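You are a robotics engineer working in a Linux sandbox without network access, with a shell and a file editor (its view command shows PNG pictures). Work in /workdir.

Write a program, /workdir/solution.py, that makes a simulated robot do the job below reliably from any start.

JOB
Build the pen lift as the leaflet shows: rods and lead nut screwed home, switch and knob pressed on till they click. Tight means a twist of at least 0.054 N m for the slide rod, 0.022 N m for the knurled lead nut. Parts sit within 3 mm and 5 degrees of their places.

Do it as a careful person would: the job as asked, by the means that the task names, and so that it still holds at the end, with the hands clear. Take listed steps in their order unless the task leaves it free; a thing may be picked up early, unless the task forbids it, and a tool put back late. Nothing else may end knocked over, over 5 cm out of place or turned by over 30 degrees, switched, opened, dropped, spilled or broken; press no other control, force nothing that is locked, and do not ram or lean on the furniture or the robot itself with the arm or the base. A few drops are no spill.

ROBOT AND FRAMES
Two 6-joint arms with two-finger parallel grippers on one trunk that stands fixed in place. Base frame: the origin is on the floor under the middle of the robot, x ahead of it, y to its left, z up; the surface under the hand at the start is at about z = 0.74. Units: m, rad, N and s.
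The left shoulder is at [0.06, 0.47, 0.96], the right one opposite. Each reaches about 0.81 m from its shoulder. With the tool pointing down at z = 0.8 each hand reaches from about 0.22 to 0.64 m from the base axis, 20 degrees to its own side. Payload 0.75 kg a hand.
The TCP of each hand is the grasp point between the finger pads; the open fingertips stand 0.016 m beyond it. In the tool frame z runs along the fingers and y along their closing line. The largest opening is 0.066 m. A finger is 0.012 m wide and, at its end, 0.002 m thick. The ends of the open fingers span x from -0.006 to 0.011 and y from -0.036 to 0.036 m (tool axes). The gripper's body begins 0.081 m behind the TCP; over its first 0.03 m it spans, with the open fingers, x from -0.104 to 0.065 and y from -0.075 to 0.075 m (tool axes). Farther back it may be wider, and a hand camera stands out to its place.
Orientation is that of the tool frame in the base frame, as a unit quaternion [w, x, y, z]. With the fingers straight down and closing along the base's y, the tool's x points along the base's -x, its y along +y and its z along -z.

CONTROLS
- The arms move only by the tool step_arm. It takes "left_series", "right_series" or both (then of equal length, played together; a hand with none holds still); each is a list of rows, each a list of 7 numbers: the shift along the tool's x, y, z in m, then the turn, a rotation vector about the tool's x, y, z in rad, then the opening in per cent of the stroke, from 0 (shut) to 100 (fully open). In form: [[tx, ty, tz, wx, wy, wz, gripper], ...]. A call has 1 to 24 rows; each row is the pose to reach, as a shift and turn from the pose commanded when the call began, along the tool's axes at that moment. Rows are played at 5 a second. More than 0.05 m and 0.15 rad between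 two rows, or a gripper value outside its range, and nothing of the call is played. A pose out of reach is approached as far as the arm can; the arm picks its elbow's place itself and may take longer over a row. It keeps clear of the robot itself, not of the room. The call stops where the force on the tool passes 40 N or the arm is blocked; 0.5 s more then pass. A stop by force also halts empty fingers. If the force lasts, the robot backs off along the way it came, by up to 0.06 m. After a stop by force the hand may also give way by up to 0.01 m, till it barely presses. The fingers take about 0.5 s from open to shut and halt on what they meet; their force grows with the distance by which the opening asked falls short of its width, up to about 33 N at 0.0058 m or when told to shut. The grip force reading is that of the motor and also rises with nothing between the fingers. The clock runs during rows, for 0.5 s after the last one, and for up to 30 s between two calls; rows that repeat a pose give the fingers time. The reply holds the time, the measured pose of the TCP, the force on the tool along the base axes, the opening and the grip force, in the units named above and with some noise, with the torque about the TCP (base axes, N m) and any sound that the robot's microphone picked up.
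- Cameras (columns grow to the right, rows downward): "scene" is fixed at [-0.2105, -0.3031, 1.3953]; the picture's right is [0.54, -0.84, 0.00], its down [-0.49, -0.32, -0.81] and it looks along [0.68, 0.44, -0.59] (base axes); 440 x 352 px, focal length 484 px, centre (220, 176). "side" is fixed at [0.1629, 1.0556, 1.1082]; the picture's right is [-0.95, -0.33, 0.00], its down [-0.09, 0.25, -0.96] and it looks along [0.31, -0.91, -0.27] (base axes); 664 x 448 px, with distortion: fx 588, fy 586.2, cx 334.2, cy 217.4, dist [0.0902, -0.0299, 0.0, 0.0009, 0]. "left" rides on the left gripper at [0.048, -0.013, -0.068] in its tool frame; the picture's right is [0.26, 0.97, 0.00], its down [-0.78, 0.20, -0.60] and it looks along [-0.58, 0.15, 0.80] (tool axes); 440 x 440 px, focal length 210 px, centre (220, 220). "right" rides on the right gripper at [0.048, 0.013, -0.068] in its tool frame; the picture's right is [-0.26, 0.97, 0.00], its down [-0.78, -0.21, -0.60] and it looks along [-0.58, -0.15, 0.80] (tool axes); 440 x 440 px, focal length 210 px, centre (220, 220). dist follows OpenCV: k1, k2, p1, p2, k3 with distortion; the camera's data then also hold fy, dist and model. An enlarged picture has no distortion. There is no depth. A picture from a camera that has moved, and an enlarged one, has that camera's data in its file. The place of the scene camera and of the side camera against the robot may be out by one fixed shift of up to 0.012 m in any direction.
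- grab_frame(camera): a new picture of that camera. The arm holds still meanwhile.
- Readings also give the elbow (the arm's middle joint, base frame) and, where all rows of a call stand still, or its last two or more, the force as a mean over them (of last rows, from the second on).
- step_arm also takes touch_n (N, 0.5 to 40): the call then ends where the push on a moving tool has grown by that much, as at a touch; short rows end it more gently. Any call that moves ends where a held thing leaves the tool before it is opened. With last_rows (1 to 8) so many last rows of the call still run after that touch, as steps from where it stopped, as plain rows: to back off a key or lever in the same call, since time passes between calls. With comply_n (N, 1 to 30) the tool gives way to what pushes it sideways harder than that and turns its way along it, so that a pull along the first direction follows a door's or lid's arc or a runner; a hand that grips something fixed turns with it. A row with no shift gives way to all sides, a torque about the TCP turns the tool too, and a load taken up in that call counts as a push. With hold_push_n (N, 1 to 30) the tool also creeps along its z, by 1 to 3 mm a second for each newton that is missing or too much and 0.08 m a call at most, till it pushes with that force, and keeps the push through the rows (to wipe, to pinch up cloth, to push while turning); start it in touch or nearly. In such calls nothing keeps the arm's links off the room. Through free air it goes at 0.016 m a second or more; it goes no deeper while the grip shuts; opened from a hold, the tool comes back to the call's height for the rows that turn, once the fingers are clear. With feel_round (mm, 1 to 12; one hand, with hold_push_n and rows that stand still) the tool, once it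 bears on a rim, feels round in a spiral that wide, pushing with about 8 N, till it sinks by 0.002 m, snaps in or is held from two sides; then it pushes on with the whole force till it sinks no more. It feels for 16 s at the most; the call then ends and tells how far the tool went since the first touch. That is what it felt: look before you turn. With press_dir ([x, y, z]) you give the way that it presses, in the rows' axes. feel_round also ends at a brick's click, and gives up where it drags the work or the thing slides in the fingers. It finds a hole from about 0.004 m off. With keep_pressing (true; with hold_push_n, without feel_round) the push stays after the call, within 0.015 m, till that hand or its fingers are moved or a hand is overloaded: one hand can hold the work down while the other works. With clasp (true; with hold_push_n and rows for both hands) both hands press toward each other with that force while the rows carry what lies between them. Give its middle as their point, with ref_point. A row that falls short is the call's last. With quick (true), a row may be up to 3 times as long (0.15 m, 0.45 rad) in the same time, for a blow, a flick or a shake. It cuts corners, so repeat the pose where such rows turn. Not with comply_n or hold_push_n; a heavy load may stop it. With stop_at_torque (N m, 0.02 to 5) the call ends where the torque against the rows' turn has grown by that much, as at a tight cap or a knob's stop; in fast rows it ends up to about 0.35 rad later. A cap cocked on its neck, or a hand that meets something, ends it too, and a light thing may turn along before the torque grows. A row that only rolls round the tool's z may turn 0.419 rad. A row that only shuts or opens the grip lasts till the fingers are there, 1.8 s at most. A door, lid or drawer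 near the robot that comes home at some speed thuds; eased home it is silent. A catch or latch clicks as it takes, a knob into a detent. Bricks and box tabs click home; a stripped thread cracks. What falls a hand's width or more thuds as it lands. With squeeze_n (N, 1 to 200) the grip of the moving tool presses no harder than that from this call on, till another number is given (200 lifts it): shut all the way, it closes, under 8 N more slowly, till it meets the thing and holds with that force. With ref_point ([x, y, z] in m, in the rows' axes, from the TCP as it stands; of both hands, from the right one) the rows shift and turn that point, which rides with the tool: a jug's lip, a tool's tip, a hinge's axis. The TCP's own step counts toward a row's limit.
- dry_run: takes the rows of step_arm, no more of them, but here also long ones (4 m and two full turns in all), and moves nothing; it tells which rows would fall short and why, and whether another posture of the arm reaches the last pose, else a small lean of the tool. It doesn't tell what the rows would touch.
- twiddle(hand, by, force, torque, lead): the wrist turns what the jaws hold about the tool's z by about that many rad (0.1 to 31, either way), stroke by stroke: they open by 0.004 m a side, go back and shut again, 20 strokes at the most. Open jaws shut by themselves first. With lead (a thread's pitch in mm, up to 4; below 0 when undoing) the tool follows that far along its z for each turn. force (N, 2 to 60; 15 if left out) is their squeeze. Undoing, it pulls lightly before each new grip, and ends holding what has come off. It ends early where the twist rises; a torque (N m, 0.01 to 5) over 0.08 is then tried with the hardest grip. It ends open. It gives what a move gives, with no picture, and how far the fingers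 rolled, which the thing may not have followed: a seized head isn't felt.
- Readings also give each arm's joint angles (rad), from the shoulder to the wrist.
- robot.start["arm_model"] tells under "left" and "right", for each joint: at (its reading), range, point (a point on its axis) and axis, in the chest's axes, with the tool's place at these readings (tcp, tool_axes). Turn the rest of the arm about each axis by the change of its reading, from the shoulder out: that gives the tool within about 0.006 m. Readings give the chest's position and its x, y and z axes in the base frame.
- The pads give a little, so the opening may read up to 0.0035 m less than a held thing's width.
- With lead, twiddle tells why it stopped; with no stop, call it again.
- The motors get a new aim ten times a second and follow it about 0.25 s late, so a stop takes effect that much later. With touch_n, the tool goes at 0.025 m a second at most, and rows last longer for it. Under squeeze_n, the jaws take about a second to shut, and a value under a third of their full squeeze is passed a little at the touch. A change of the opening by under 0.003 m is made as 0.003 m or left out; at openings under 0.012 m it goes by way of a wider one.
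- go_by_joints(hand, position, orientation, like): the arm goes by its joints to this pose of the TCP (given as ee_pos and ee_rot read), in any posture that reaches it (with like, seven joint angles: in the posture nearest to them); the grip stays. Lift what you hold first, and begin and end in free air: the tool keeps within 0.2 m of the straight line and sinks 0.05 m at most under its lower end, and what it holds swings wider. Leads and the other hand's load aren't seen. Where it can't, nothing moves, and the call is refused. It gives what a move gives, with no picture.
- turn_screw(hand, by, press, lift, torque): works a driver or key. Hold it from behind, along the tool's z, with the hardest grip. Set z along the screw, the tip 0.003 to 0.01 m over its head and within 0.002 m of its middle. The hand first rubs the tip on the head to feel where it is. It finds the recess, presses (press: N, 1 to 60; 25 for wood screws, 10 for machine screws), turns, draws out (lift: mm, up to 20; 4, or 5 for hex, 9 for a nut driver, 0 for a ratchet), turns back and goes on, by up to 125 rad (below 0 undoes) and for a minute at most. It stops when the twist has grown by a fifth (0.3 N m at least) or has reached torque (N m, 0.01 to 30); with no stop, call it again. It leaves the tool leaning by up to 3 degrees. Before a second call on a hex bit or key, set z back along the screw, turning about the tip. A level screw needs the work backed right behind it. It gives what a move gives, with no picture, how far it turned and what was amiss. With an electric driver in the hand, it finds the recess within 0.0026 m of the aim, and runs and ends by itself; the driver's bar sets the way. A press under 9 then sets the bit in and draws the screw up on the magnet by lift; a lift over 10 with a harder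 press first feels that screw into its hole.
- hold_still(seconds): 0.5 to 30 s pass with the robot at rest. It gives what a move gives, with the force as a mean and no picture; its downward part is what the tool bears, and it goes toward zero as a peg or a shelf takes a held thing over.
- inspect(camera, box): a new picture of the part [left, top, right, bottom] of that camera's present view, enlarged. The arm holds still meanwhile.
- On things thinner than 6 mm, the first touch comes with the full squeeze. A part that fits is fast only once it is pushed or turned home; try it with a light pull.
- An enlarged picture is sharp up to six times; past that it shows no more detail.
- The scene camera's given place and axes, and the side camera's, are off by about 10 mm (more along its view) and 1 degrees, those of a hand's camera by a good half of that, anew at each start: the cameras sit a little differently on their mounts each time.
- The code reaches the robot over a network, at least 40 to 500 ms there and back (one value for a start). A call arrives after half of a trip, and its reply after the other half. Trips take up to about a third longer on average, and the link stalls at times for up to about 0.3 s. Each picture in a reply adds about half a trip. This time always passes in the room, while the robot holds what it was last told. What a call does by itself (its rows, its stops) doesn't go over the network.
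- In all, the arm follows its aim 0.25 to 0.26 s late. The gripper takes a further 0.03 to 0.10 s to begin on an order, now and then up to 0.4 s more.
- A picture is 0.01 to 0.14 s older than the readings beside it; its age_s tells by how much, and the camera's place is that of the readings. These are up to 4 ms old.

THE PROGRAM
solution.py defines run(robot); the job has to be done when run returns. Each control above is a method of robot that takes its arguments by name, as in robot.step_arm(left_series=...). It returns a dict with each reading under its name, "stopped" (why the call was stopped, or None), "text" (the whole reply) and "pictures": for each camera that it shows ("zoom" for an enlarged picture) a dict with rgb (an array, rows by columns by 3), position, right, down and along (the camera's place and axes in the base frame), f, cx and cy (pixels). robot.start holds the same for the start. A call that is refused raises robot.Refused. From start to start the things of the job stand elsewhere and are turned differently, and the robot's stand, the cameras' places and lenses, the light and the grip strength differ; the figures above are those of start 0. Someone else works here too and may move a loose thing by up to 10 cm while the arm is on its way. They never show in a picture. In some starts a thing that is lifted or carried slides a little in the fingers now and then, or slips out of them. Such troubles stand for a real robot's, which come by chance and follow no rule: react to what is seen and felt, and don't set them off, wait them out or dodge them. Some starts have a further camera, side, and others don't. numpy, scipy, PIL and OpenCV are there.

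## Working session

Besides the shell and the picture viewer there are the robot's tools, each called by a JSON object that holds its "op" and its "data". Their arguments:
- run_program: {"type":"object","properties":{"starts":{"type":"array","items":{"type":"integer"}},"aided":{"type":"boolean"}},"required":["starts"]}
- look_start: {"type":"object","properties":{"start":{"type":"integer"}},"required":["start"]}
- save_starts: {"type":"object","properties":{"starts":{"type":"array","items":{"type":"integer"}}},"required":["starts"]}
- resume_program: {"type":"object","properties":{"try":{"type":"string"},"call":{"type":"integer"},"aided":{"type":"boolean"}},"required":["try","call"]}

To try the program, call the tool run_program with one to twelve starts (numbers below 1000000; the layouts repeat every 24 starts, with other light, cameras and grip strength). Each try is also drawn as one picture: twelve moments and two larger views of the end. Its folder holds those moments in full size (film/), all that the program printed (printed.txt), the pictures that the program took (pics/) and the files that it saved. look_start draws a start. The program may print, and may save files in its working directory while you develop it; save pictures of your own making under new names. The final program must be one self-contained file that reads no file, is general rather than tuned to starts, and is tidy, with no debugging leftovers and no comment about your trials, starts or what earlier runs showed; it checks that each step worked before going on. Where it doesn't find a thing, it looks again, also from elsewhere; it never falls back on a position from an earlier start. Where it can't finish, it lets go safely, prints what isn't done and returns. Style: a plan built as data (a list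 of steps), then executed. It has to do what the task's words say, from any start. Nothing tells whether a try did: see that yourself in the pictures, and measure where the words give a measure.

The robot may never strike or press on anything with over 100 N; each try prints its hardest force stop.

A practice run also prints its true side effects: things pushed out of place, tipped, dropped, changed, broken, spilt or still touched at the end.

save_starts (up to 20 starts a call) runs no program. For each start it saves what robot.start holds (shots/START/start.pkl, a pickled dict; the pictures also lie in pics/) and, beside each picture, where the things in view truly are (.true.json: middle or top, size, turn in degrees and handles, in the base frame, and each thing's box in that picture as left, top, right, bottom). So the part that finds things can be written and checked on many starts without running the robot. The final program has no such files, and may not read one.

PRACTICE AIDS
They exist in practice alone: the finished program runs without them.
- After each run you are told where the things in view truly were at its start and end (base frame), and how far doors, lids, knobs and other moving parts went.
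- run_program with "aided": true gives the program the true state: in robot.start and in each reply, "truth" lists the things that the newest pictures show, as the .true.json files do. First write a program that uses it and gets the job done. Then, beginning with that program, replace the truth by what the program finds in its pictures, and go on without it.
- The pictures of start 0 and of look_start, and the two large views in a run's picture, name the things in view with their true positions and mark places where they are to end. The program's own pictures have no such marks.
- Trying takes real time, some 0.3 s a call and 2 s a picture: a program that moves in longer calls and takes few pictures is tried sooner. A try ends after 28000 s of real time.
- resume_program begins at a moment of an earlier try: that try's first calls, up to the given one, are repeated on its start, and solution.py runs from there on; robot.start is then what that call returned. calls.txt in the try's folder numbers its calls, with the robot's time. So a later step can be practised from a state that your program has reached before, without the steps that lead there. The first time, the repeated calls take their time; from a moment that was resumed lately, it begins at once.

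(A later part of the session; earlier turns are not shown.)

```bash
cd /workdir && cat src/i_grasp.py src/k_build.py exp/rec.py exp/aid.py exp/e9.py exp/e8.py
```

```text
# ---------------------------------------------------------------- choosing grasps

PITCHES = np.radians([0, 10, -10, 20, -20, 30, -30, 38, -38, 45, -45, 55, -55])
HOVER = 35 * MM


def tilt_of(pose):
    return float(np.arccos(np.clip(pose[2, 2], -1, 1)))


def plainest(kind, pose):
    """Of the poses that look alike, the one with the top highest and, for a round part, a level y axis."""
    if kind.flips and pose[2, 2] < 0:
        pose = pose @ frame(EZ * kind.height, turn(EX * np.pi))
    if kind.folds == 0:
        pose = pose @ frame(R=turn(EZ * np.arctan2(pose[2, 1], pose[2, 0])))
    return pose


def awkwardness(arm, pose):
    """Grows as the arm gets near its full stretch or the ends of its joints."""
    q = arm.joints_for(pose, 0.997)
    stretch = norm(pose[:3, 3] - pose[:3, 2] * arm.kin.hand - arm.kin.shoulder) / (arm.kin.upper + arm.kin.fore)
    return max(stretch - 0.94, 0) / 0.04 + max(0.5 - q[4], 0) * 3 + 0.2 * abs(q[3]) + max(abs(q[5]) - 2.6, 0) * 3


def tightness(room):
    return max(8 * MM - room, 0) ** 2 / (4 * MM) ** 2


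class Grasp:
    """A way to take a part where it lies: the tool's pose, and the part's pose in the tool frame."""

    def __init__(self, arm, thing, pose, width, cost):
        self.arm, self.thing, self.pose, self.width, self.cost = arm, thing, pose, width, cost
        self.hold = inv(pose) @ thing.pose
        self.opening = None
        self.up = unit(EZ - pose[:3, 1] * pose[2, 1])
        self.over = apply(thing.pose, thing.kind.shape.skin)[:, 2].max() - apply(pose, PADS)[2]

    @property
    def hover(self):
        return shifted(self.pose, self.up * max(HOVER, self.over + 18 * MM))

    def is_free(self, bench, *skip):
        """Settles how far the fingers open; False if they have no room."""
        way = [blend(self.pose, self.hover, s) for s in (0, 0.25, 0.6, 1)]
        for gap in (8 * MM, 5 * MM, 3 * MM):
            room = bench.room(self.arm, way, self.width + 2 * gap, *skip)
            if room is None:
                return False
            if room > 0.4 * MM:
                rooms = [bench.room(self.arm, [shifted(self.pose, EZ * 5 * MM)], width, self.thing, *skip)
                         for width in (self.width, self.width + 2 * gap)]
                if None not in rooms and min(rooms) > (2.5 if gap > 4 * MM else 1) * MM:
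                    self.opening = self.width + 2 * gap
                    self.cost += tightness(min(*rooms, gap + 2 * MM))
                    return True
        return False


def grasps_of(arm, thing):
    """All grasps of a part that the arm can reach, the easiest first."""
    found = []
    for point, closing, width in thing.kind.pinches:
        y = thing.pose[:3, :3] @ closing
        if abs(y[2]) > 0.5:
            continue
        z = unit(y * y[2] - EZ)
        tips = apply(thing.pose, point) - EZ * 1.5 * MM * np.sin(tilt_of(thing.pose)) ** 2
        for side in (1, -1):
            for pitch in PITCHES:
                R = np.c_[side * np.cross(y, z), side * y, z] @ turn(EY * pitch)
                pose = frame(tips - R @ PADS + EZ * 3 * MM * abs(np.sin(pitch)) * (point[2] < 5 * MM), R)
                if arm.joints_for(pose) is not None:
                    found.append(Grasp(arm, thing, pose, width, 2 * abs(pitch) + 4 * abs(y[2]) + awkwardness(arm, pose)))
    return sorted(found, key=lambda grasp: grasp.cost)


def lean_of(hold):
    """How far the hand leans when the part in it is upright."""
    return float(np.arccos(np.clip(-hold[2, 2], -1, 1)))


def way_in(bench, arm, step, hold, width):
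    """The best turn of a held part for a step: cost, the part's pose on the base, height of release. Or None."""
    if lean_of(hold) > step.pitch + np.radians(4):
        return None
    best, count = None, step.kind.folds or 16
    for k in range(count):
        seat = step.seat @ frame(R=turn(EZ * 2 * np.pi * k / count))
        home = bench.base.pose @ seat @ inv(hold)
        top = shifted(home, EZ * (step.entries[0] + 12 * MM))
        if arm.joints_for(top) is None:
            continue
        for fall in np.linspace(0, step.fall, 1 + int(np.ceil(step.fall / 0.007))):
            low = shifted(home, EZ * (fall + 3 * MM))
            room = bench.room(arm, [low, blend(low, top, 0.5), top], width + 8 * MM)
            if room is not None and room > 2.5 * MM:
                cost = tightness(room) + awkwardness(arm, top) + fall / 0.02 + 0.3 * abs(seat[0, :3] @ hold[0, :3])
                if best is None or cost < best[0]:
                    best = cost, seat, fall
                if room > 8 * MM:
                    break
    return best


# ---------------------------------------------------------------- the work itself

class Builder:
    def __init__(self, robot):
        self.robot = robot
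        self.left, self.right = self.arms = [Arm(robot, "left"), Arm(robot, "right")]
        self.bench = Bench()

    def park(self, arm):
        place = frame([0.3, 1.2 * arm.kin.shoulder[1], 1.03], tool_axes(np.pi))
        if norm(arm.pose[:3, 3] - place[:3, 3]) > 0.05:
            self.move(arm, place)

    def move(self, arm, goal):
        if not arm.aim_known:
            arm.restate_aim()
        arm.follow(self.bench.route(arm, goal, arm.load))

    def travel(self, arm, goal):
        self.park(self.right if arm is self.left else self.left)
        self.move(arm, goal)

    def screens(self, arm, thing, *skip):
        """What may hide a thing from an arm's camera."""
        near = [(shape, pose) for shape, pose in self.bench.solids(thing, *skip)
                if norm(pose[:2, 3] - thing.pose[:2, 3]) < 0.2]
        if arm.load and arm.load is not thing:
            near.append((arm.load.kind.shape, arm.pose @ arm.load.hold))
        return near

    def pick(self, grasp):
        arm, thing = grasp.arm, grasp.thing
        arm.opening = grasp.opening
        self.travel(arm, grasp.hover)
        pinch = apply(inv(grasp.hold), PADS)
        view = arm.look(thing.middle, min(thing.kind.radius + 10 * MM, 0.07))
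        fit = best_fit([view], thing.kind.shape, [thing.pose], spread(4, 0.5, 3 if thing.kind.folds else 0.01, 0.5),
                       screens=self.screens(arm, thing))
        show("hover " + thing.kind.name, view, thing.kind.shape, fit, thing.pose)  #D
        thing.pose = fit.pose
        grasp.pose = thing.pose @ inv(grasp.hold)
        arm.glide(shifted(grasp.pose, grasp.up * (grasp.over + 6 * MM)))
        miss = arm.settle(grasp.pose, within=0.8 * MM, tries=3)
        arm.grip(0)
        log("gripped", miss / MM, arm.width / MM, arm.reply[arm.hand + "_finger_force"])  #D
        if abs(arm.width + 1.5 * MM - grasp.width) > 3.5 * MM:
            raise Trouble(f"the {thing.kind.name} is not between the fingers")
        arm.load, thing.hold = thing, inv(arm.pose) @ thing.pose
        thing.hold[1, 3] -= apply(thing.hold, pinch)[1]
        lift = 55 * MM if thing.kind in (ROD, PEN) else HOVER
        arm.glide(shifted(arm.pose, EZ * lift), step=6 * MM)
        self.check_hold(arm)

    def check_hold(self, arm):
        """Measures how the part sits in the fingers."""
        thing = arm.load
        view = arm.look_at(apply(arm.pose @ thing.hold, thing.kind.shape.skin), 6 * MM).seen_from(arm.mount)
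        guesses = [nudged(thing.hold, np.r_[0, 0, 0, 0, a, 0], PADS) for a in (0, -0.06, 0.06, -0.15, 0.15)]
        doubt = np.r_[np.array([3, 0.15, 3]) * MM, np.radians([1, 5, 2 if thing.kind.folds else 0.5])]
        fit = best_fit([view], thing.kind.shape, guesses, doubt, 4 * MM, pivot=apply(inv(thing.hold), PADS), cell=0.5 * MM)
        show("held " + thing.kind.name, view, thing.kind.shape, fit, thing.hold)  #D
        thing.hold = fit.pose

    def sighting_pose(self, arm, entry, target):
        """A pose near the entry from which the camera sees the target past the held part."""
        ring = target + 9 * MM * np.array([heading(a) for a in np.arange(8) * np.pi / 4])
        best = None
        for d, a in [(d, a) for d in (0.015, 0.03, 0.045) for a in np.arange(12) * np.pi / 6]:
            pose = shifted(entry, d * heading(a) + EZ * 14 * MM)
            if arm.joints_for(pose) is None:
                continue
            held, lens = pose @ arm.load.hold, arm.lens(pose)
            hidden = arm.load.kind.shape.hides(apply(inv(held), lens.pose[:3, 3]), apply(inv(held), ring), MM)
            room = min(self.bench.room(arm, [pose], arm.width),
                       self.bench.gaps(balls_at(held, arm.load.kind.shape.skin)).min() - 3 * MM)
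            cost = (10 * np.mean(hidden | ~lens.shows(lens.project(ring), 20)) + 3 * tightness(room) + d / 0.03
                    + 2 * angle_between(lens.pose[:3, 3] - target, EZ))
            if best is None or cost < best[0]:
                best = cost, pose
        return best[1]

    def insert(self, step):
        arm, bench = self.left, self.bench
        thing = arm.load
        way = way_in(bench, arm, step, thing.hold, arm.width)
        if way is None:
            raise Trouble(f"the {thing.kind.name} can't go in as it is held")
        _, seat, fall = way
        place = bench.base.pose @ seat
        entry = shifted(place @ inv(thing.hold), EZ * step.entries[0])
        self.travel(arm, self.sighting_pose(arm, entry, place[:3, 3] + EZ * step.entries[0]))
        view = arm.look_at(apply(bench.base.pose, BASE.shape.points), 8 * MM)
        fit = best_fit([view], BASE.shape, [bench.base.pose], spread(4, 0.01, 2, 0.5), screens=self.screens(arm, bench.base), cell=MM)
        show("base", view, BASE.shape, fit, bench.base.pose)  #D
        bench.move_base(fit.pose)
        place = bench.base.pose @ seat
        target = place[:3, 3] + EZ * step.entries[0]
        guide = min(bench.fitted(step.guide), key=lambda t: norm(t.pose[:2, 3] - target[:2]))
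        view = arm.look(target, 35 * MM if step.kind is MOTOR else 16 * MM)
        local = apply(inv(guide.pose), target)
        fit = best_fit([view], guide.kind.shape.near(local, 40 * MM if step.kind is MOTOR else 20 * MM), [guide.pose], spread(2, 0.01, 0.3, 0.05), 3 * MM, self.screens(arm, guide), local, cell=0.35 * MM)
        show("guide " + guide.kind.name, view, guide.kind.shape, fit, guide.pose)  #D
        place = shifted(place, apply(fit.pose, local) - target)
        self.check_hold(arm)
        home = place @ inv(thing.hold)
        self.home, self.fall = home, fall  #D
        self.slide_in(arm, home, step, fall)
        getattr(self, step.finish)(arm, home, step)
        thing.hold, thing.seat, arm.load = None, seat, None
        bench.move_base(bench.base.pose)
        arm.glide(shifted(home, EZ * max(step.entries[0] + 0.01 - (apply(home, PADS) - place[:3, 3])[2], 0.045)))
        for view in (arm.look(thing.middle, thing.kind.radius + 15 * MM),):  #D
            fit = best_fit([view], thing.kind.shape, [thing.pose], spread(0.7, 0.5, 2, 4), screens=self.screens(arm, thing))  #D
            show("placed " + thing.kind.name, view, thing.kind.shape, fit, thing.pose)  #D

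    def slide_in(self, arm, home, step, fall):
        tip = arm.load.hold[:3, 3]

        def height():
            return (apply(arm.pose, tip) - apply(home, tip))[2]

        for entry in step.entries:
            if entry < fall:
                break
            if height() > entry + 6 * MM:
                miss = arm.settle(shifted(home, EZ * (entry + 4 * MM)), tip, 0.7 * MM, 4)
                log("over entry", entry / MM, miss / MM)  #D
            arm.glide(shifted(home, EZ * (entry - 8 * MM)), False, 2 * MM)
            log("entered", (apply(arm.pose, tip) - apply(home, tip) - EZ * entry) / MM)  #D
            if step.finish != "release" and entry == step.entries[-1]:
                return
            for radius in (1.2 * MM, 2.2 * MM):
                if height() < entry - 4 * MM:
                    break
                self.wiggle(arm, shifted(home, EZ * (entry - 8 * MM)), radius)
                log("wiggled", (apply(arm.pose, tip) - apply(home, tip) - EZ * entry) / MM)  #D
            if height() > entry - 4 * MM:
                raise Trouble(f"the {step.kind.name} does not go on")
        arm.glide(shifted(home, EZ * (fall or -3 * MM)), False, 5 * MM)
        log("down", (apply(arm.pose, tip) - apply(home, tip)) / MM, fall / MM)  #D

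    def wiggle(self, arm, centre, radius):
        circle = [shifted(centre, radius * heading(a)) for a in np.arange(11) * np.pi / 5]
        arm.follow([arm.joints_for(pose, 0.997) for pose in circle + [centre]], False)

    def release(self, arm, home, step):
        arm.grip(arm.width + 9 * MM)

import pickle, os, traceback
np.set_printoptions(precision=1,suppress=True,linewidth=200)
REC=None
class Rec:
    """dev only: logs every call and reply"""
    def __init__(s, robot):
        global REC; REC=s
        s.r=robot; s.start=robot.start; s.Refused=robot.Refused; s.tag=''; s.n=0; s.clock=0; s.last=robot.start; s.truth=[]
        s.f=open('calls.pkl','wb'); pickle.dump(('start','',{},robot.start),s.f); s.log=open('log.txt','w'); os.makedirs('dbg',exist_ok=True)
    def __getattr__(s,name):
        def call(**kw):
            r=getattr(s.r,name)(**kw); s.n+=1; s.last=r; s.clock=r.get('clock',s.clock); s.truth=r.get('truth') or s.truth
            q=dict(r); q['pictures']={k:dict(p,rgb=cv2.imencode('.jpg',np.asarray(p['rgb'])[:,:,::-1],[cv2.IMWRITE_JPEG_QUALITY,97,cv2.IMWRITE_JPEG_SAMPLING_FACTOR,cv2.IMWRITE_JPEG_SAMPLING_FACTOR_444])[1]) for k,p in (r.get('pictures') or {}).items()}
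            pickle.dump((name,s.tag,kw,q),s.f); s.f.flush()
            extra={k:v for k,v in r.items() if not k.startswith(('left_','right_','chest','left joints','right joints')) and k not in('text','clock','truth','pictures','arm_model') and v}
            if extra: log('   **',name,extra)
            return r
        return call
def log(*a):
    t=' '.join('%.2f'%x if isinstance(x,(float,np.floating)) else str(x) for x in a)
    if REC is None: print(t)
    else: REC.log.write('%d %ds %s\n'%(REC.n,REC.clock,t)); REC.log.flush()
def show(tag,view,shape,fit,guess):
    loc=apply(inv(fit.pose),fit.pivot) if hasattr(fit,'pivot') else np.zeros(3)
    log(tag,'sup %.2f n %d'%(fit.support,fit.count),(apply(fit.pose,loc)-apply(guess,loc))/MM,np.degrees(turn_vector(fit.pose[:3,:3]@guess[:3,:3].T)))
    im=view.rgb[:,:,::-1].copy()
    for u in visible_edges(view,shape,fit.pose)[2]: cv2.circle(im,tuple((u*16).astype(int).tolist()),8,(255,0,255),-1,cv2.LINE_AA,4)
    if REC: cv2.imwrite('dbg/%04d_%s.jpg'%(REC.n,tag.replace(' ','_')),im)
    else: SHOWN.append((tag,im))
SHOWN=[]
KINDS={k.name:k for k in list(globals().values()) if isinstance(k,Kind)}
def state_of(B):
    b=B.bench
    return dict(arms=[{k:v for k,v in a.__dict__.items() if isinstance(v,(np.ndarray,float,int,bool,np.bool_))}|dict(load=b.things.index(a.load) if a.load else None) for a in B.arms],
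        things=[(t.kind.name,{k:v for k,v in t.__dict__.items() if k!='kind'}) for t in b.things],fix=[p for s,p in b.fixtures],start=B.robot.start,
        bench={k:v for k,v in b.__dict__.items() if isinstance(v,(np.ndarray,float))},extra={k:v for k,v in B.__dict__.items() if isinstance(v,(np.ndarray,float))})
def save(B,name):
    pickle.dump(state_of(B),open('state_%s.pkl'%name,'wb')); log('SAVED',name,'at call',REC.n)
def restore(robot,path):
    S=pickle.load(open(path,'rb')); now=robot.start; robot.start=S['start']; B=Builder(robot); b=B.bench; b.__dict__.update(S['bench']); B.__dict__.update(S['extra'])
    b.fixtures=list(zip([holder_board_shape(),peg_board_shape(),leaflet_shape()],S['fix']))
    for n,d in S['things']:
        t=Thing(KINDS[n],None); t.__dict__.update(d); b.things.append(t)
    b.base=b.fitted(BASE)[0]
    for a,d in zip(B.arms,S['arms']):
        a.__dict__.update(d); a.load=None if d['load'] is None else b.things[d['load']]; a.whole_width=None
        if now and 'left_ee_pos' in now: a.take(now)
    return B
def told(*names):
    for t in REC.truth:
        if any(n in t['name'] for n in names): log('   true',t['name'],t['centre'],t['yaw'],'tilt',t['tilt'],t['foot_top_z'])
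def peek(B,point,r=0.06,cams=('scene','side')):
    for c in cams:
        p=B.robot.start['pictures'].get(c)
        if not p: continue
        v=View(p,picture_pose(p)); u=v.project(point); h=max(r*v.f/v.depth(point),30)
        box=[int(max(0,u[0]-h)),int(max(0,u[1]-h)),int(min(v.size[0],u[0]+h)),int(min(v.size[1],u[1]+h))]
        cv2.imwrite('dbg/%04d_%s.jpg'%(REC.n+1,c),np.asarray(REC.inspect(camera=c,box=box)['pictures']['zoom']['rgb'])[:,:,::-1])

NAMES={'pen lift base':BASE,'lead screw motor':MOTOR,'pen carriage':CARRIAGE,'stop sleeve':SLEEVE,'linear bearing':BUSH,'rubber bumper':BUMPER,'top bridge':BRIDGE,
 'red-sealed bearing':BEARING,'plotter pen':PEN,'copper pen weight':WEIGHT,'slide rod':ROD,'knurled lead nut':NUT}
def things_of(tr,level):
    out=[]
    for t in tr:
        k=NAMES[t['name']]; T=upright(*t['centre'][:2],t['foot_top_z'][0]-.74+level,np.radians(t['yaw']))
        if k is CARRIAGE: T=T@frame([0,.0205,0])
        out.append(Thing(k,T)); out[-1].t=t
    return out
def aided_builder(robot):
    """dev: calibration from the stored survey, things from the truth"""
    import sys; sys.path.insert(0,'/workdir/tools'); from lay import truth
    s=int(os.getcwd().split('start')[-1])%24; off,P,mounts=pickle.load(open('/workdir/view/cal.pkl','rb'))[s]
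    B=Builder(robot); b=B.bench
    for a,o,m in zip(B.arms,off,mounts): a.offsets,a.mount=o,m
    b.level=P[0][2,3]; b.fixtures=[(holder_board_shape(),P[0]),(peg_board_shape(),P[1])]
    b.base=Thing(BASE,P[2]); b.base.seat=np.eye(4); b.things=[b.base]+[t for t in things_of(truth(s),b.level) if t.kind is not BASE]
    return B
def direct(B,st):
    opts=[]
    for th in B.bench.loose(st.kind):
        th.pose=plainest(th.kind,th.pose)
        for g in grasps_of(B.left,th):
            if lean_of(g.hold)<st.pitch+.07 and g.is_free(B.bench) and way_in(B.bench,B.left,st,g.hold,g.width): opts.append(g); break
    return min(opts,key=lambda g:g.cost)
def run(robot):
    robot=Rec(robot); B=aided_builder(robot); a=B.left
    try:
        B.pick(direct(B,PLAN[0])); save(B,'motor_held'); told('motor')
        B.insert(PLAN[0]); told('motor','base'); peek(B,B.bench.base.middle+EZ*.04,.1); save(B,'motor')
        B.pick(direct(B,PLAN[1])); peek(B,apply(a.pose@a.load.hold,[0,0,.05]),.07); told('rod'); save(B,'rod_held')
        def screw(arm,home,step):
            peek(B,apply(a.pose@a.load.hold,[0,0,.0]),.03); told('rod'); save(B,'rod_in'); raise Trouble('end')
        B.screw=screw
        B.insert(PLAN[1])
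    except Exception: log(traceback.format_exc())
def vantage(a,target,d,az,side):
    out=np.arctan2(*(target-a.kin.shoulder)[1::-1])
    for lean in np.arange(0,1.0,0.05):
        R=turn(heading(out)*side-heading(out+np.pi/2)*lean)@tool_axes(out+np.pi+az)
        dd=max(d,(0.985-target[2])/-R[2,2])
        q=a.joints_for(frame(target-R[:,2]*dd,R),0.96)
        if q is not None: return q
def run(robot):
    robot=Rec(robot)
    A={h:Arm(robot,h) for h in ('left','right')}
    for a in A.values(): a.restate_aim()
    S={'left':[(.35,.1,0,0),(.56,.1,1.0,0),(.57,.3,-1.0,0),(.35,.3,-2.2,0.3),(.35,.5,-1.2,-0.3),(.58,.48,0,0),(.68,.52,-0.8,0),(.55,.66,1.2,0),(.42,.42,2.4,0.3),(.45,.2,2.2,-0.3)],
       'right':[(.33,-.32,0,0),(.55,-.32,1.0,0),(.57,-.1,-1.0,0),(.35,-.1,-2.2,0.3),(.42,-.12,-0.7,-0.3),(.45,.08,0.8,0),(.42,-.1,2.3,0.2)]}
    for h,o,sg in (('right','left',1),('left','right',-1)):
        A[o].follow([A[o].joints_for(frame([0.3,sg*0.6,1.05],tool_axes(np.pi)))]); a=A[h]
        for x,y,az,side in S[h]:
            P=np.array([x,y,0.74]); a.follow([vantage(a,P,0.25,az,side)]); robot.tag=h
            a.look(); a.look_in((220,110),220)
```

```bash
cd /workdir && cat tools/mk.sh tools/dbg.py tools/dev.py tools/t_cal.py tools/aims.py tools/lay.py tools/t_map.py; ls runs | tail -30; du -sh runs; df -h /workdir | tail -1
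```

```text
#!/bin/bash
cd /workdir; cat src/*.py exp/rec.py exp/aid.py exp/$1.py > solution.py; python3 -c "import ast;ast.parse(open('solution.py').read())"
# dbg.py RUN cols scale [lo hi | pattern...]
import sys,glob,os
sys.path.insert(0,'/workdir/tools'); from mont import mont
if os.path.exists('/workdir/view/m.png'): os.remove('/workdir/view/m.png')
F=sorted(glob.glob(f'/workdir/runs/{sys.argv[1]}/dbg/*.jpg') or glob.glob(f'/workdir/runs/{sys.argv[1]}*/dbg/*.jpg')); A=sys.argv[4:]
num=lambda f:int(os.path.basename(f)[:4])
def ok(f,a):
    if ':' in a: lo,hi=map(int,a.split(':')); return lo<=num(f)<=hi
    return num(f)==int(a) if a.isdigit() else a in os.path.basename(f)
if A: F=[f for f in F if any(ok(f,a) for a in A)]
F=F[:60]
mont(F,'/workdir/view/m.png',int(sys.argv[2]),float(sys.argv[3]),[f.split('start')[1].split('/')[0]+' '+os.path.basename(f)[:-4] for f in F])
import sys,pickle,glob,json,os
sys.path.insert(0,'/workdir/tools')
for _f in sorted(glob.glob('/workdir/src/*.py')): exec(compile(open(_f).read(),_f,'exec'))
from mont import mont
exec(open("/workdir/exp/rec.py").read())
np.set_printoptions(precision=2,suppress=True,linewidth=200)
def campose(p):
    U,_,V=np.linalg.svd(np.array([p['right'],p['down'],p['along']]).T); return frame(p['position'],U@V)
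def pic(r): return list(r['pictures'].values())[0]
def draw(view,items,s=2,screens=()):
    im=cv2.resize(view.rgb[:,:,::-1],None,fx=s,fy=s,interpolation=cv2.INTER_CUBIC)
    cols=[(255,0,255),(0,255,255),(255,255,0),(0,255,0)]
    for k,(sh,T) in enumerate(items):
        _,_,uv,_=visible_edges(view,sh,T,screens)
        for u in uv: cv2.circle(im,tuple((((u+.5)*s-.5)*16).astype(int).tolist()),10 if s<2 else 16,cols[k%4],-1,cv2.LINE_AA,4)
    return im
def ortho(view,T,x0,x1,y0,y1,z,res):
    X,Y=np.meshgrid(np.arange(x0,x1,res),np.arange(y1,y0,-res))
    uv=view.project(apply(T,np.stack([X,Y,0*X+z],-1)*MM)).astype(np.float32)
    im=cv2.remap(view.rgb[:,:,::-1].copy(),uv,None,cv2.INTER_CUBIC)
    g=10 if res>0.1 else 2
    if res>0.4: g=20
    for x in range(int(np.ceil(x0/g))*g,x1,g):
        for y in range(int(np.ceil(y0/g))*g,y1,g):
            cv2.circle(im,(int((x-x0)/res),int((y1-y)/res)),2 if x%(5*g)==0 and y%(5*g)==0 else 1,(0,0,255) if x==0 or y==0 else (255,255,0),-1)
    return im
def calls(run):
    f=open(glob.glob(f'/workdir/runs/{run}*/calls.pkl')[0] if not os.path.exists(f'/workdir/runs/{run}/calls.pkl') else f'/workdir/runs/{run}/calls.pkl','rb'); L=[]
    while True:
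        try: L.append(pickle.load(f))
        except Exception: return L
def unjpg(p):
    return dict(p,rgb=cv2.imdecode(p['rgb'],1)[:,:,::-1]) if np.ndim(p['rgb'])<3 else p
def readpose(r,h):
    q=r[h+'_ee_rot']; return frame(r[h+'_ee_pos'],Rotation.from_quat([*q[1:],q[0]]).as_matrix())
from plot import plot,grid
NOM=dict(left=np.array([13,1,6,-47,-11,-5])*1e-3,right=np.array([-6,1.4,4.5,22,-3,15])*1e-3)
class Fake:
    def __init__(s,st): s.start=st
def replay(run,nominal=False,upto=None):
    """arms and hand views (with .index, .tag) of a recorded run"""
    L=calls(run)[:upto]; A={h:Arm(Fake(L[0][3]),h) for h in ('left','right')}; V=[]
    if nominal:
        for h in A: A[h].offsets=NOM[h].copy()
    for i,(n,t,kw,r) in enumerate(L):
        if n in('grab_frame','inspect'):
            if kw['camera'] in A: v=A[kw['camera']].view_of(unjpg(pic(r))); v.index,v.tag=i,t; V.append(v)
        else:
            for a in A.values(): a.take(r)
    return A,V,L
from lay import truth
def surveyed(s):
    C=pickle.load(open('/workdir/view/cal.pkl','rb'))[s]; A,V,L=replay(f'013_start{s}' if s<12 else f'015_start{s}')
    for a,o,m in zip(A.values(),C[0],C[2]): a.offsets,a.mount=o,m
    for v in V: v.pose=v.arm.pose_at(v.q)@v.arm.mount
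    return A,V,C[1]
exec(open('/workdir/tools/dev.py').read())
np.set_printoptions(precision=1); OUT={}
for s in range(24):
    A,V,L=replay(f'013_start{s}' if s<12 else f'015_start{s}'); arms=list(A.values()); t=time.time(); W=V[::2]; sh=board_shape()
    P=find_boards(W,0.74); log=[]
    def upd():
        for v in V: v.pose=v.arm.pose_at(v.q)@v.arm.mount
    S=rough_sightings(W,sh,P); P,c=calibrate(arms,S,P,4); upd(); log+=[len(S),c]
    tb=[t for t in truth(s) if 'base' in t['name']][0]
    for it in range(2):
        if it: P.append(upright(*tb['centre'][:2],P[0][2,3],np.radians(tb['yaw'])))
        S=[(v,i,Fit([v],[sh,sh,base_shape()][i],T,spread(*[(6,1),(3,.4)][it]),None,[5,3][it]*MM)) for v in V for i,T in enumerate(P)]
        S=[x for x in S if x[2].count>40 and x[2].support>0.4]
        P,c=calibrate(arms,S,P); upd(); log+=[len(S),c]
    print(s,np.array(log),arms[0].offsets*1000,arms[1].offsets*1000,(P[2][:3,3]-[*tb['centre'][:2],.74])*1000,round(time.time()-t,1))
    OUT[s]=([a.offsets for a in arms],P,[a.mount for a in arms])
pickle.dump(OUT,open('view/cal.pkl','wb'))
exec(open('/workdir/tools/dev.py').read())
np.set_printoptions(precision=1)
L=calls(sys.argv[1]); h=sys.argv[2]; a=Arm(Fake(L[0][3] if 'arm_model' in L[0][3] else calls('013_start0')[0][3]),h); aim=None
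for i,(n,t,kw,r) in enumerate(L):
    if n=='go_by_joints' and kw['hand']==h:
        w,x,y,z=kw['orientation']; aim=frame(kw['position'],Rotation.from_quat([x,y,z,w]).as_matrix())
    elif n=='step_arm' and h+'_series' in kw and aim is not None:
        s=kw[h+'_series'][-1]; aim=aim@frame(s[:3],turn(s[3:6]))
    else: continue
    a.take(r); F=np.r_[r[h+'_ft_force'],r[h+'_torque']]
    if int(sys.argv[3])<=i<=int(sys.argv[4]): print(i,t,'q-aim',(a.q-a.kin.inverse(aim,1,-1))*1e3,'F',F[:3],F[3:]*1e3,'tau',a.kin.jacobian(a.q).T@F,'p',a.reading[:3,3]*1e3)
import json,glob,pickle,collections
import numpy as np
def truth(s):
    T={}
    for ss in (s,s+24):
      for f in glob.glob(f'/workdir/shots/{ss}/pics/*.true.json'):
        for t in json.load(open(f))['things']:
            T[(t['name'],tuple(np.round(t['centre'],2)))]=t
    return list(T.values())
if __name__=='__main__':
    A=collections.defaultdict(list)
    for s in range(24):
        for t in truth(s): A[t['name']].append((s,t))
    for n,L in A.items():
        c=np.array([t['centre'] for s,t in L])
        print(n,len(L),L[0][1]['size'],c.min(0),c.max(0),'foot',sorted(set(t['foot_top_z'][0] for s,t in L)),'tilt',[(s,t['tilt']) for s,t in L if t['tilt']])
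    for n in ('pen lift base','lead screw motor','pen carriage','top bridge'):
        print(n,[(s,t['centre'][0],t['centre'][1],int(t['yaw'])) for s,t in A[n]])
    for s in range(40):
        st=pickle.load(open(f'/workdir/shots/{s}/start.pkl','rb'))
        print(s,{c:p['f'] for c,p in st['pictures'].items()},end='; ')
exec(open('/workdir/tools/dev.py').read())
ims=[];S=list(map(int,sys.argv[2:]))
for s in S:
    A,V,P=surveyed(s)
    y,x=np.meshgrid(np.arange(0.78,-0.48,-0.0014),np.arange(0.8,0.2,-0.0014)); pts=np.stack([x,y,0*x+P[0][2,3]+0.015],-1)
    best=np.zeros(x.shape); im=np.zeros((*x.shape,3),np.uint8)
    for v in V:
        uv=v.project(pts); d=pts-v.pose[:3,3]; w=v.shows(uv)*(-unit(d)[...,2])**4*np.sqrt(v.f)*(v.depth(pts)>0)
        c=cv2.remap(v.rgb,uv.astype(np.float32),None,cv2.INTER_LINEAR); m=w>best; im[m]=c[m][:,::-1]; best[m]=w[m]
    ims.append(im)
mont(ims,'view/m.png',int(sys.argv[1]),1.0,[str(s) for s in S])
012_start0
013_start0
013_start1
013_start10
013_start11
013_start2
013_start3
013_start4
013_start5
013_start6
013_start7
013_start8
013_start9
014_start0
015_start12
015_start13
015_start14
015_start15
015_start16
015_start17
015_start18
015_start19
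015_start20
015_start21
015_start22
015_start23
016_start0
017_start0
017_start24
017_start48
1.1G	runs
/dev/vda        252G  2.6G   79G   4% /
```

View /workdir/view/leaf.png

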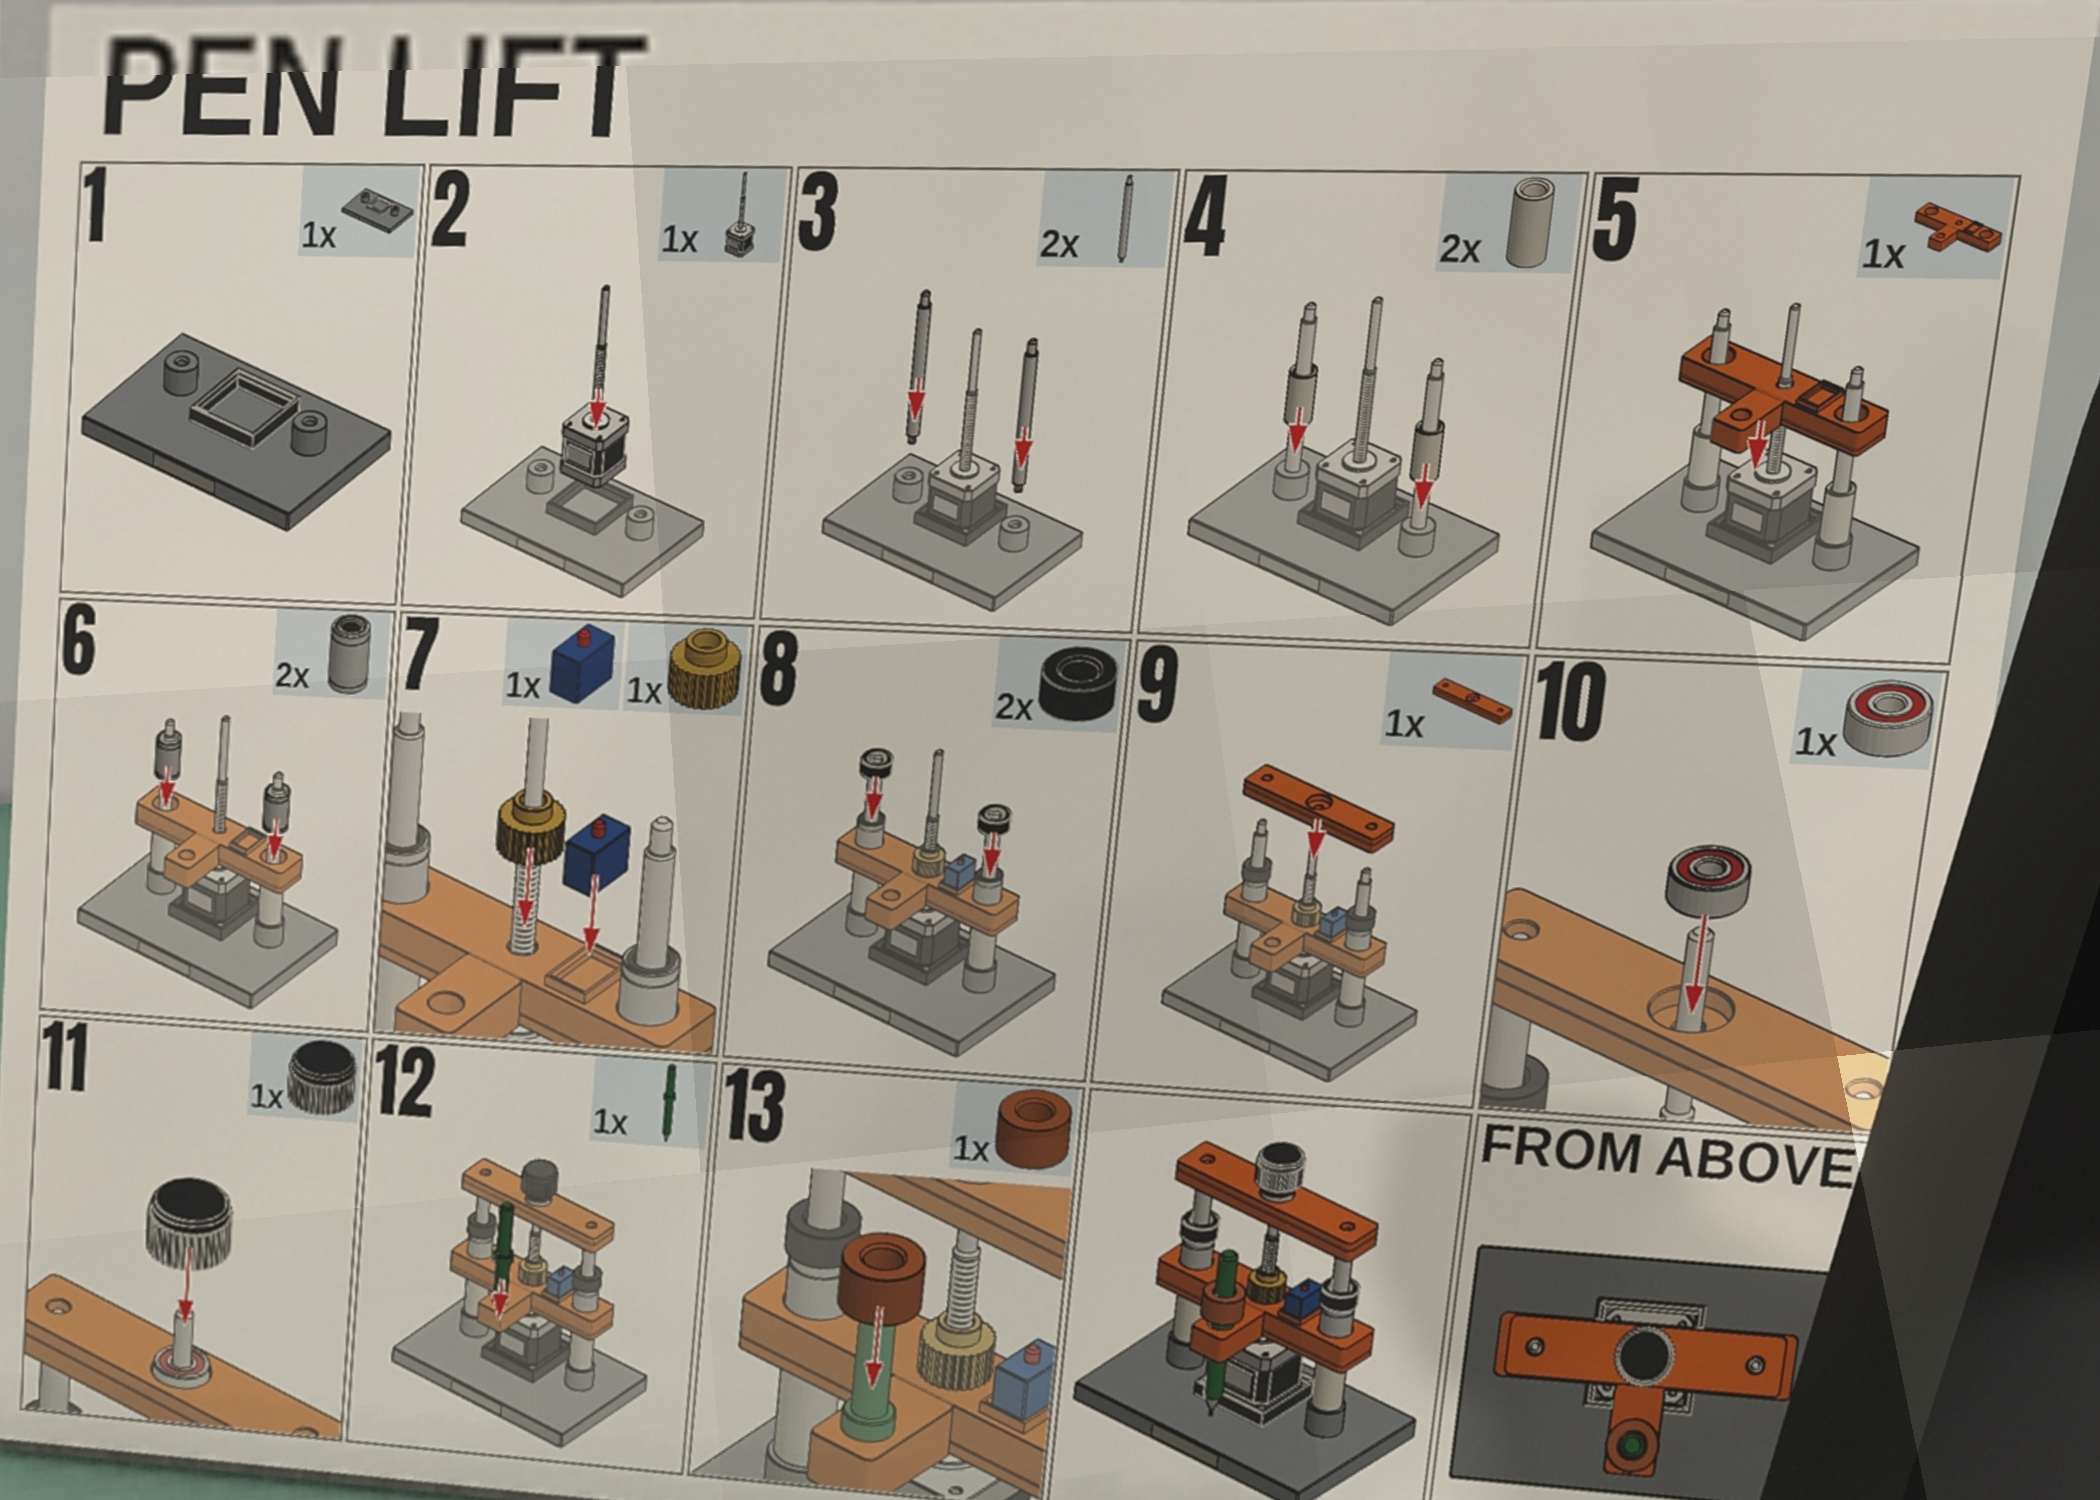

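```bash
cd /workdir && cat runs/016_start0/log.txt; ls runs/016_start0 runs/016_start0/dbg; cat runs/016_start0/calls.txt | head -50; python3 tools/dbg.py 016 3 1.0
```

```text
2 5s    ** step_arm {"right joints allow a turn about the tool's z of": [3.316, -2.618]}
4 10s    ** step_arm {"left joints allow a turn about the tool's z of": [3.142, -2.793]}
5 10s hover motor sup 0.60 n 386 [ 1.4  2.4 -0.8] [ 0.  -0.1  0.1]
6 12s    ** step_arm {"left joints allow a turn about the tool's z of": [3.316, -2.793]}
7 15s    ** step_arm {"left joints allow a turn about the tool's z of": [3.316, -2.793]}
8 17s    ** step_arm {"left joints allow a turn about the tool's z of": [3.316, -2.793]}
9 18s    ** step_arm {"left joints allow a turn about the tool's z of": [3.316, -2.793]}
10 20s    ** step_arm {"left joints allow a turn about the tool's z of": [3.316, -2.793]}
11 22s    ** step_arm {"left joints allow a turn about the tool's z of": [3.316, -2.793]}
11 22s gripped [-0.6 -0.3 -1.8] 7.30 33.10
12 24s    ** step_arm {"left joints allow a turn about the tool's z of": [3.316, -2.793]}
13 24s held motor sup 0.74 n 356 [ 0.2  0.1 -0.4] [-0.5 -1.2 -0.2]
13 24s SAVED motor_held at call 13
13 24s    true lead screw motor [0.669, 0.546, 0.846] -26.00 tilt 1 [0.768, 0.923]
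14 30s    ** step_arm {"left joints allow a turn about the tool's z of": [2.269, -3.665]}
15 30s base sup 0.75 n 228 [-0.3 -0.6  0.6] [-0.  0.  0.]
16 30s guide base sup 0.64 n 74 [ 0.3  0.1 -0. ] [ 0. -0.  0.]
17 30s held motor sup 0.72 n 355 [ 0.2 -0.  -0. ] [-0.  -0.1 -0.1]
18 33s    ** step_arm {"left joints allow a turn about the tool's z of": [2.269, -3.665]}
19 35s    ** step_arm {"left joints allow a turn about the tool's z of": [2.269, -3.665]}
19 35s over entry 7.40 [ 0.2 -0.3 -0.1]
20 38s    ** step_arm {"left joints allow a turn about the tool's z of": [2.269, -3.665]}
20 38s entered [ 4.6 -4.2  0.4]
21 42s    ** step_arm {"left joints allow a turn about the tool's z of": [2.269, -3.665]}
21 42s wiggled [ 3.7 -5.2  1. ]
22 45s    ** step_arm {"left joints allow a turn about the tool's z of": [2.269, -3.665]}
22 45s wiggled [ 3.6 -4.1  0.6]
22 45s Traceback (most recent call last):
  File "solution.py", line 1423, in run
    B.insert(PLAN[0]); told('motor','base'); peek(B,B.bench.base.middle+EZ*.04,.1); save(B,'motor')
    ~~~~~~~~^^^^^^^^^
  File "solution.py", line 1293, in insert
    self.slide_in(arm, home, step, fall)
    ~~~~~~~~~~~~~^^^^^^^^^^^^^^^^^^^^^^^
  File "solution.py", line 1324, in slide_in
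    raise Trouble(f"the {step.kind.name} does not go on")
<run_path>.Trouble: the motor does not go on

runs/016_start0:
calls.pkl
calls.txt
dbg
film
film.png
log.txt
pics
printed.txt
solution.py
state_motor_held.pkl

runs/016_start0/dbg:
0005_hover_motor.jpg
0013_held_motor.jpg
0015_base.jpg
0016_guide_base.jpg
0017_held_motor.jpg
1 1.5 s go_by_joints
2 5.8 s step_arm
3 6.8 s go_by_joints
4 10.6 s step_arm
5 10.9 s inspect
6 12.8 s step_arm
7 15.6 s step_arm
8 17.2 s step_arm
9 18.9 s step_arm
10 20.5 s step_arm
11 22.2 s step_arm
12 24.8 s step_arm
13 25.1 s inspect
14 30.1 s step_arm
15 30.4 s inspect
16 30.9 s inspect
17 31.4 s inspect
18 33.7 s step_arm
19 35.5 s step_arm
20 38.3 s step_arm
21 42.1 s step_arm
22 45.9 s step_arm
```

View /workdir/start0/pics/000_scene.png

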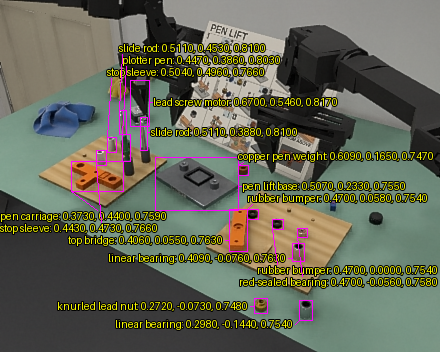

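View /workdir/view/m.png

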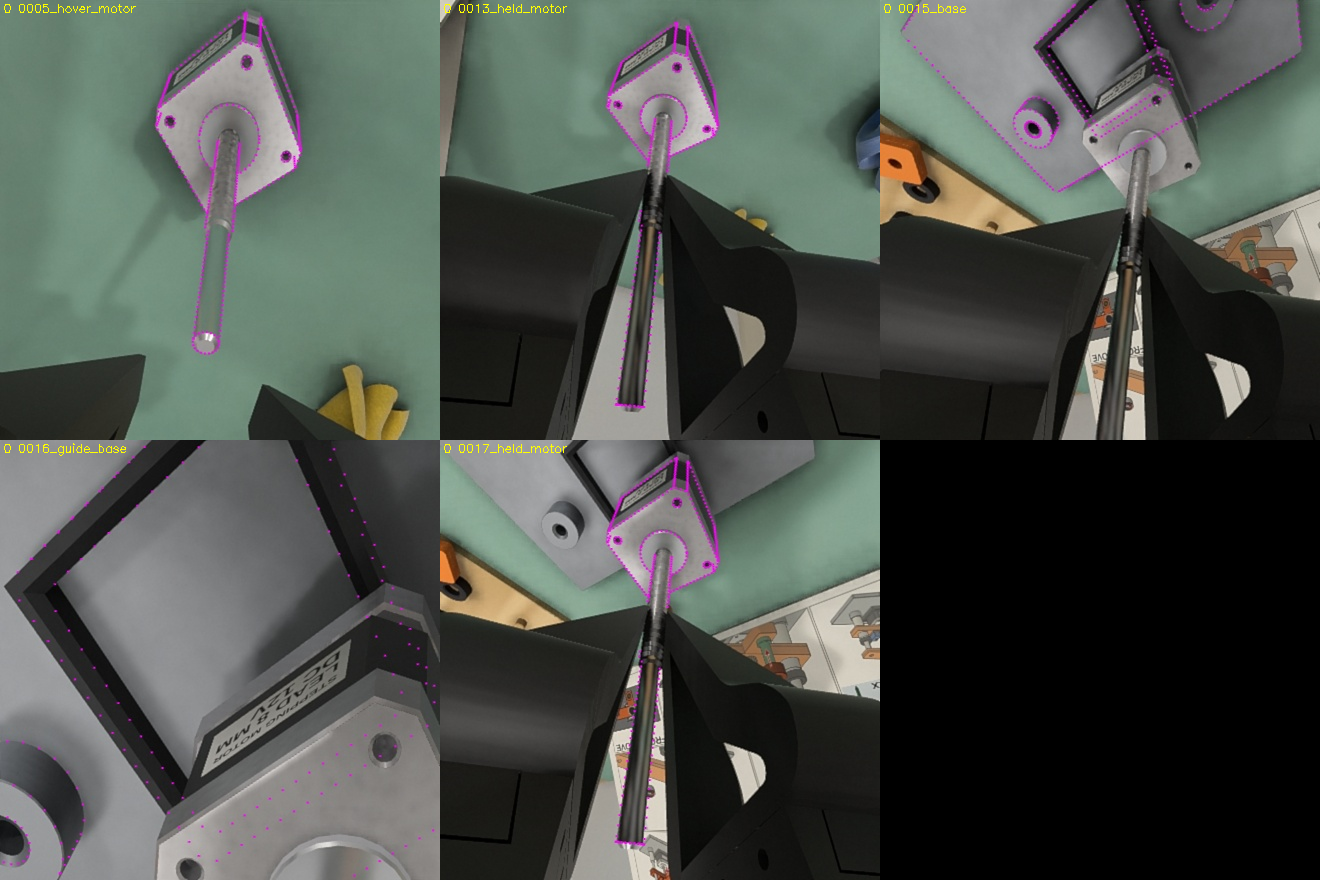

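```bash
cd /workdir && python3 tools/aims.py 016_start0 left 3 22; cat runs/016_start0/printed.txt | tail -30
```

```text
3  q-aim [ 1.4 19.4  5.7 -2.8  1.9 -0.2] F [ 4.1 -3.4  1.6] [160. 290.   0.] tau [-0.1 -0.1 -1.4  0.  -0.7 -0. ] p [ 365.8  203.  1004.3]
4  q-aim [ 0.8  1.8 25.   0.8 -5.3 -3. ] F [-25.3  -3.4  -3.2] [ -30. -230.   10.] tau [0.1 2.6 6.5 0.2 4.8 0. ] p [666.2 546.8 924.3]
6  q-aim [ 1.8  1.6  6.4  1.   1.4 -6.6] F [-1.3 -0.6  3.6] [ 40. 250. -30.] tau [ 0.3 -1.9 -0.8 -0.   0.3 -0.1] p [666.4 547.2 911.4]
7  q-aim [ -0.6  11.9 -13.1   6.5  14.3 -13.8] F [ 2.8 -0.2  6. ] [-90. 340.  50.] tau [ 0.3 -3.7 -2.5  0.1 -0.6  0.1] p [668.5 548.2 834.2]
8  q-aim [ 2.7 55.8 -5.6 -4.  11.3  7.2] F [19.5  2.3 -3.9] [  0. 420.   0.] tau [ 0.1  0.3 -3.7 -0.1 -3.1 -0. ] p [666.5 548.6 834.3]
9  q-aim [-2.  55.4 -6.4 -0.2 10.3  1.7] F [24.8  3.2 -3.5] [-60. 320.  20.] tau [ 0.  -0.6 -5.5 -0.  -4.2  0. ] p [667.4 549.8 835.3]
10  q-aim [-2.8  6.5 14.   0.   1.  -4.6] F [-22.4  -2.2   0.5] [   0. -310.  -50.] tau [-0.4  2.2  5.8  0.   3.9 -0. ] p [668.3 548.9 837.1]
11  q-aim [-2.5  8.3 10.1  0.   3.1 -4.4] F [-23.6  -2.    1.6] [  10. -270.  -30.] tau [-0.6  1.7  5.8 -0.1  4.1 -0. ] p [668.8 548.8 837.2]
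12  q-aim [-0.3 63.2 19.5 -3.3 -3.   4.7] F [ -3.1   0.  -11.1] [  60. -330.   20.] tau [-0.3  6.8  4.4  0.   1.   0. ] p [667.6 548.  865.5]
14  q-aim [-3.6  9.1  4.7 -2.1  2.1 -6.5] F [ 3.8 -0.6  2. ] [ 110.  320. -110.] tau [-0.5 -1.1 -1.5 -0.  -0.5 -0. ] p [546.5 235.4 871.1]
18  q-aim [-4.7 56.1 -0.2 -1.3  1.9 -8. ] F [18.9 -7.5 -6.1] [ 140.  250. -140.] tau [-0.9  1.4 -4.5  0.  -3.3 -0.1] p [518.2 233.3 862.9]
19  q-aim [-2.5 54.  14.2 -3.2  3.1 -0.6] F [ -0.8   0.3 -11.1] [-150. -260.   70.] tau [-0.   5.5  3.5 -0.4  0.4  0. ] p [518.3 232.4 866.1]
20  q-aim [ 0.7 -3.6 -9.   3.6  3.3 11. ] F [ 7.7 -2.4 12.2] [  70.  600. -160.] tau [-0.6 -6.5 -6.   0.6 -1.5  0. ] p [521.4 230.  862.3]
21  q-aim [ 1.2 38.2 -3.9  2.4 -0.7  8.9] F [16.6 -6.9  0.7] [-110.  470.  -50.] tau [-0.8 -1.7 -5.8  0.6 -3.   0.1] p [520.2 229.  862.9]
22  q-aim [-0.5 40.6 -7.5  0.3  4.8  9.1] F [17.2 -6.9 -1.5] [-170.  330.   10.] tau [-1.  -0.8 -5.4  0.5 -3.2  0.1] p [520.5 229.8 862.5]
```

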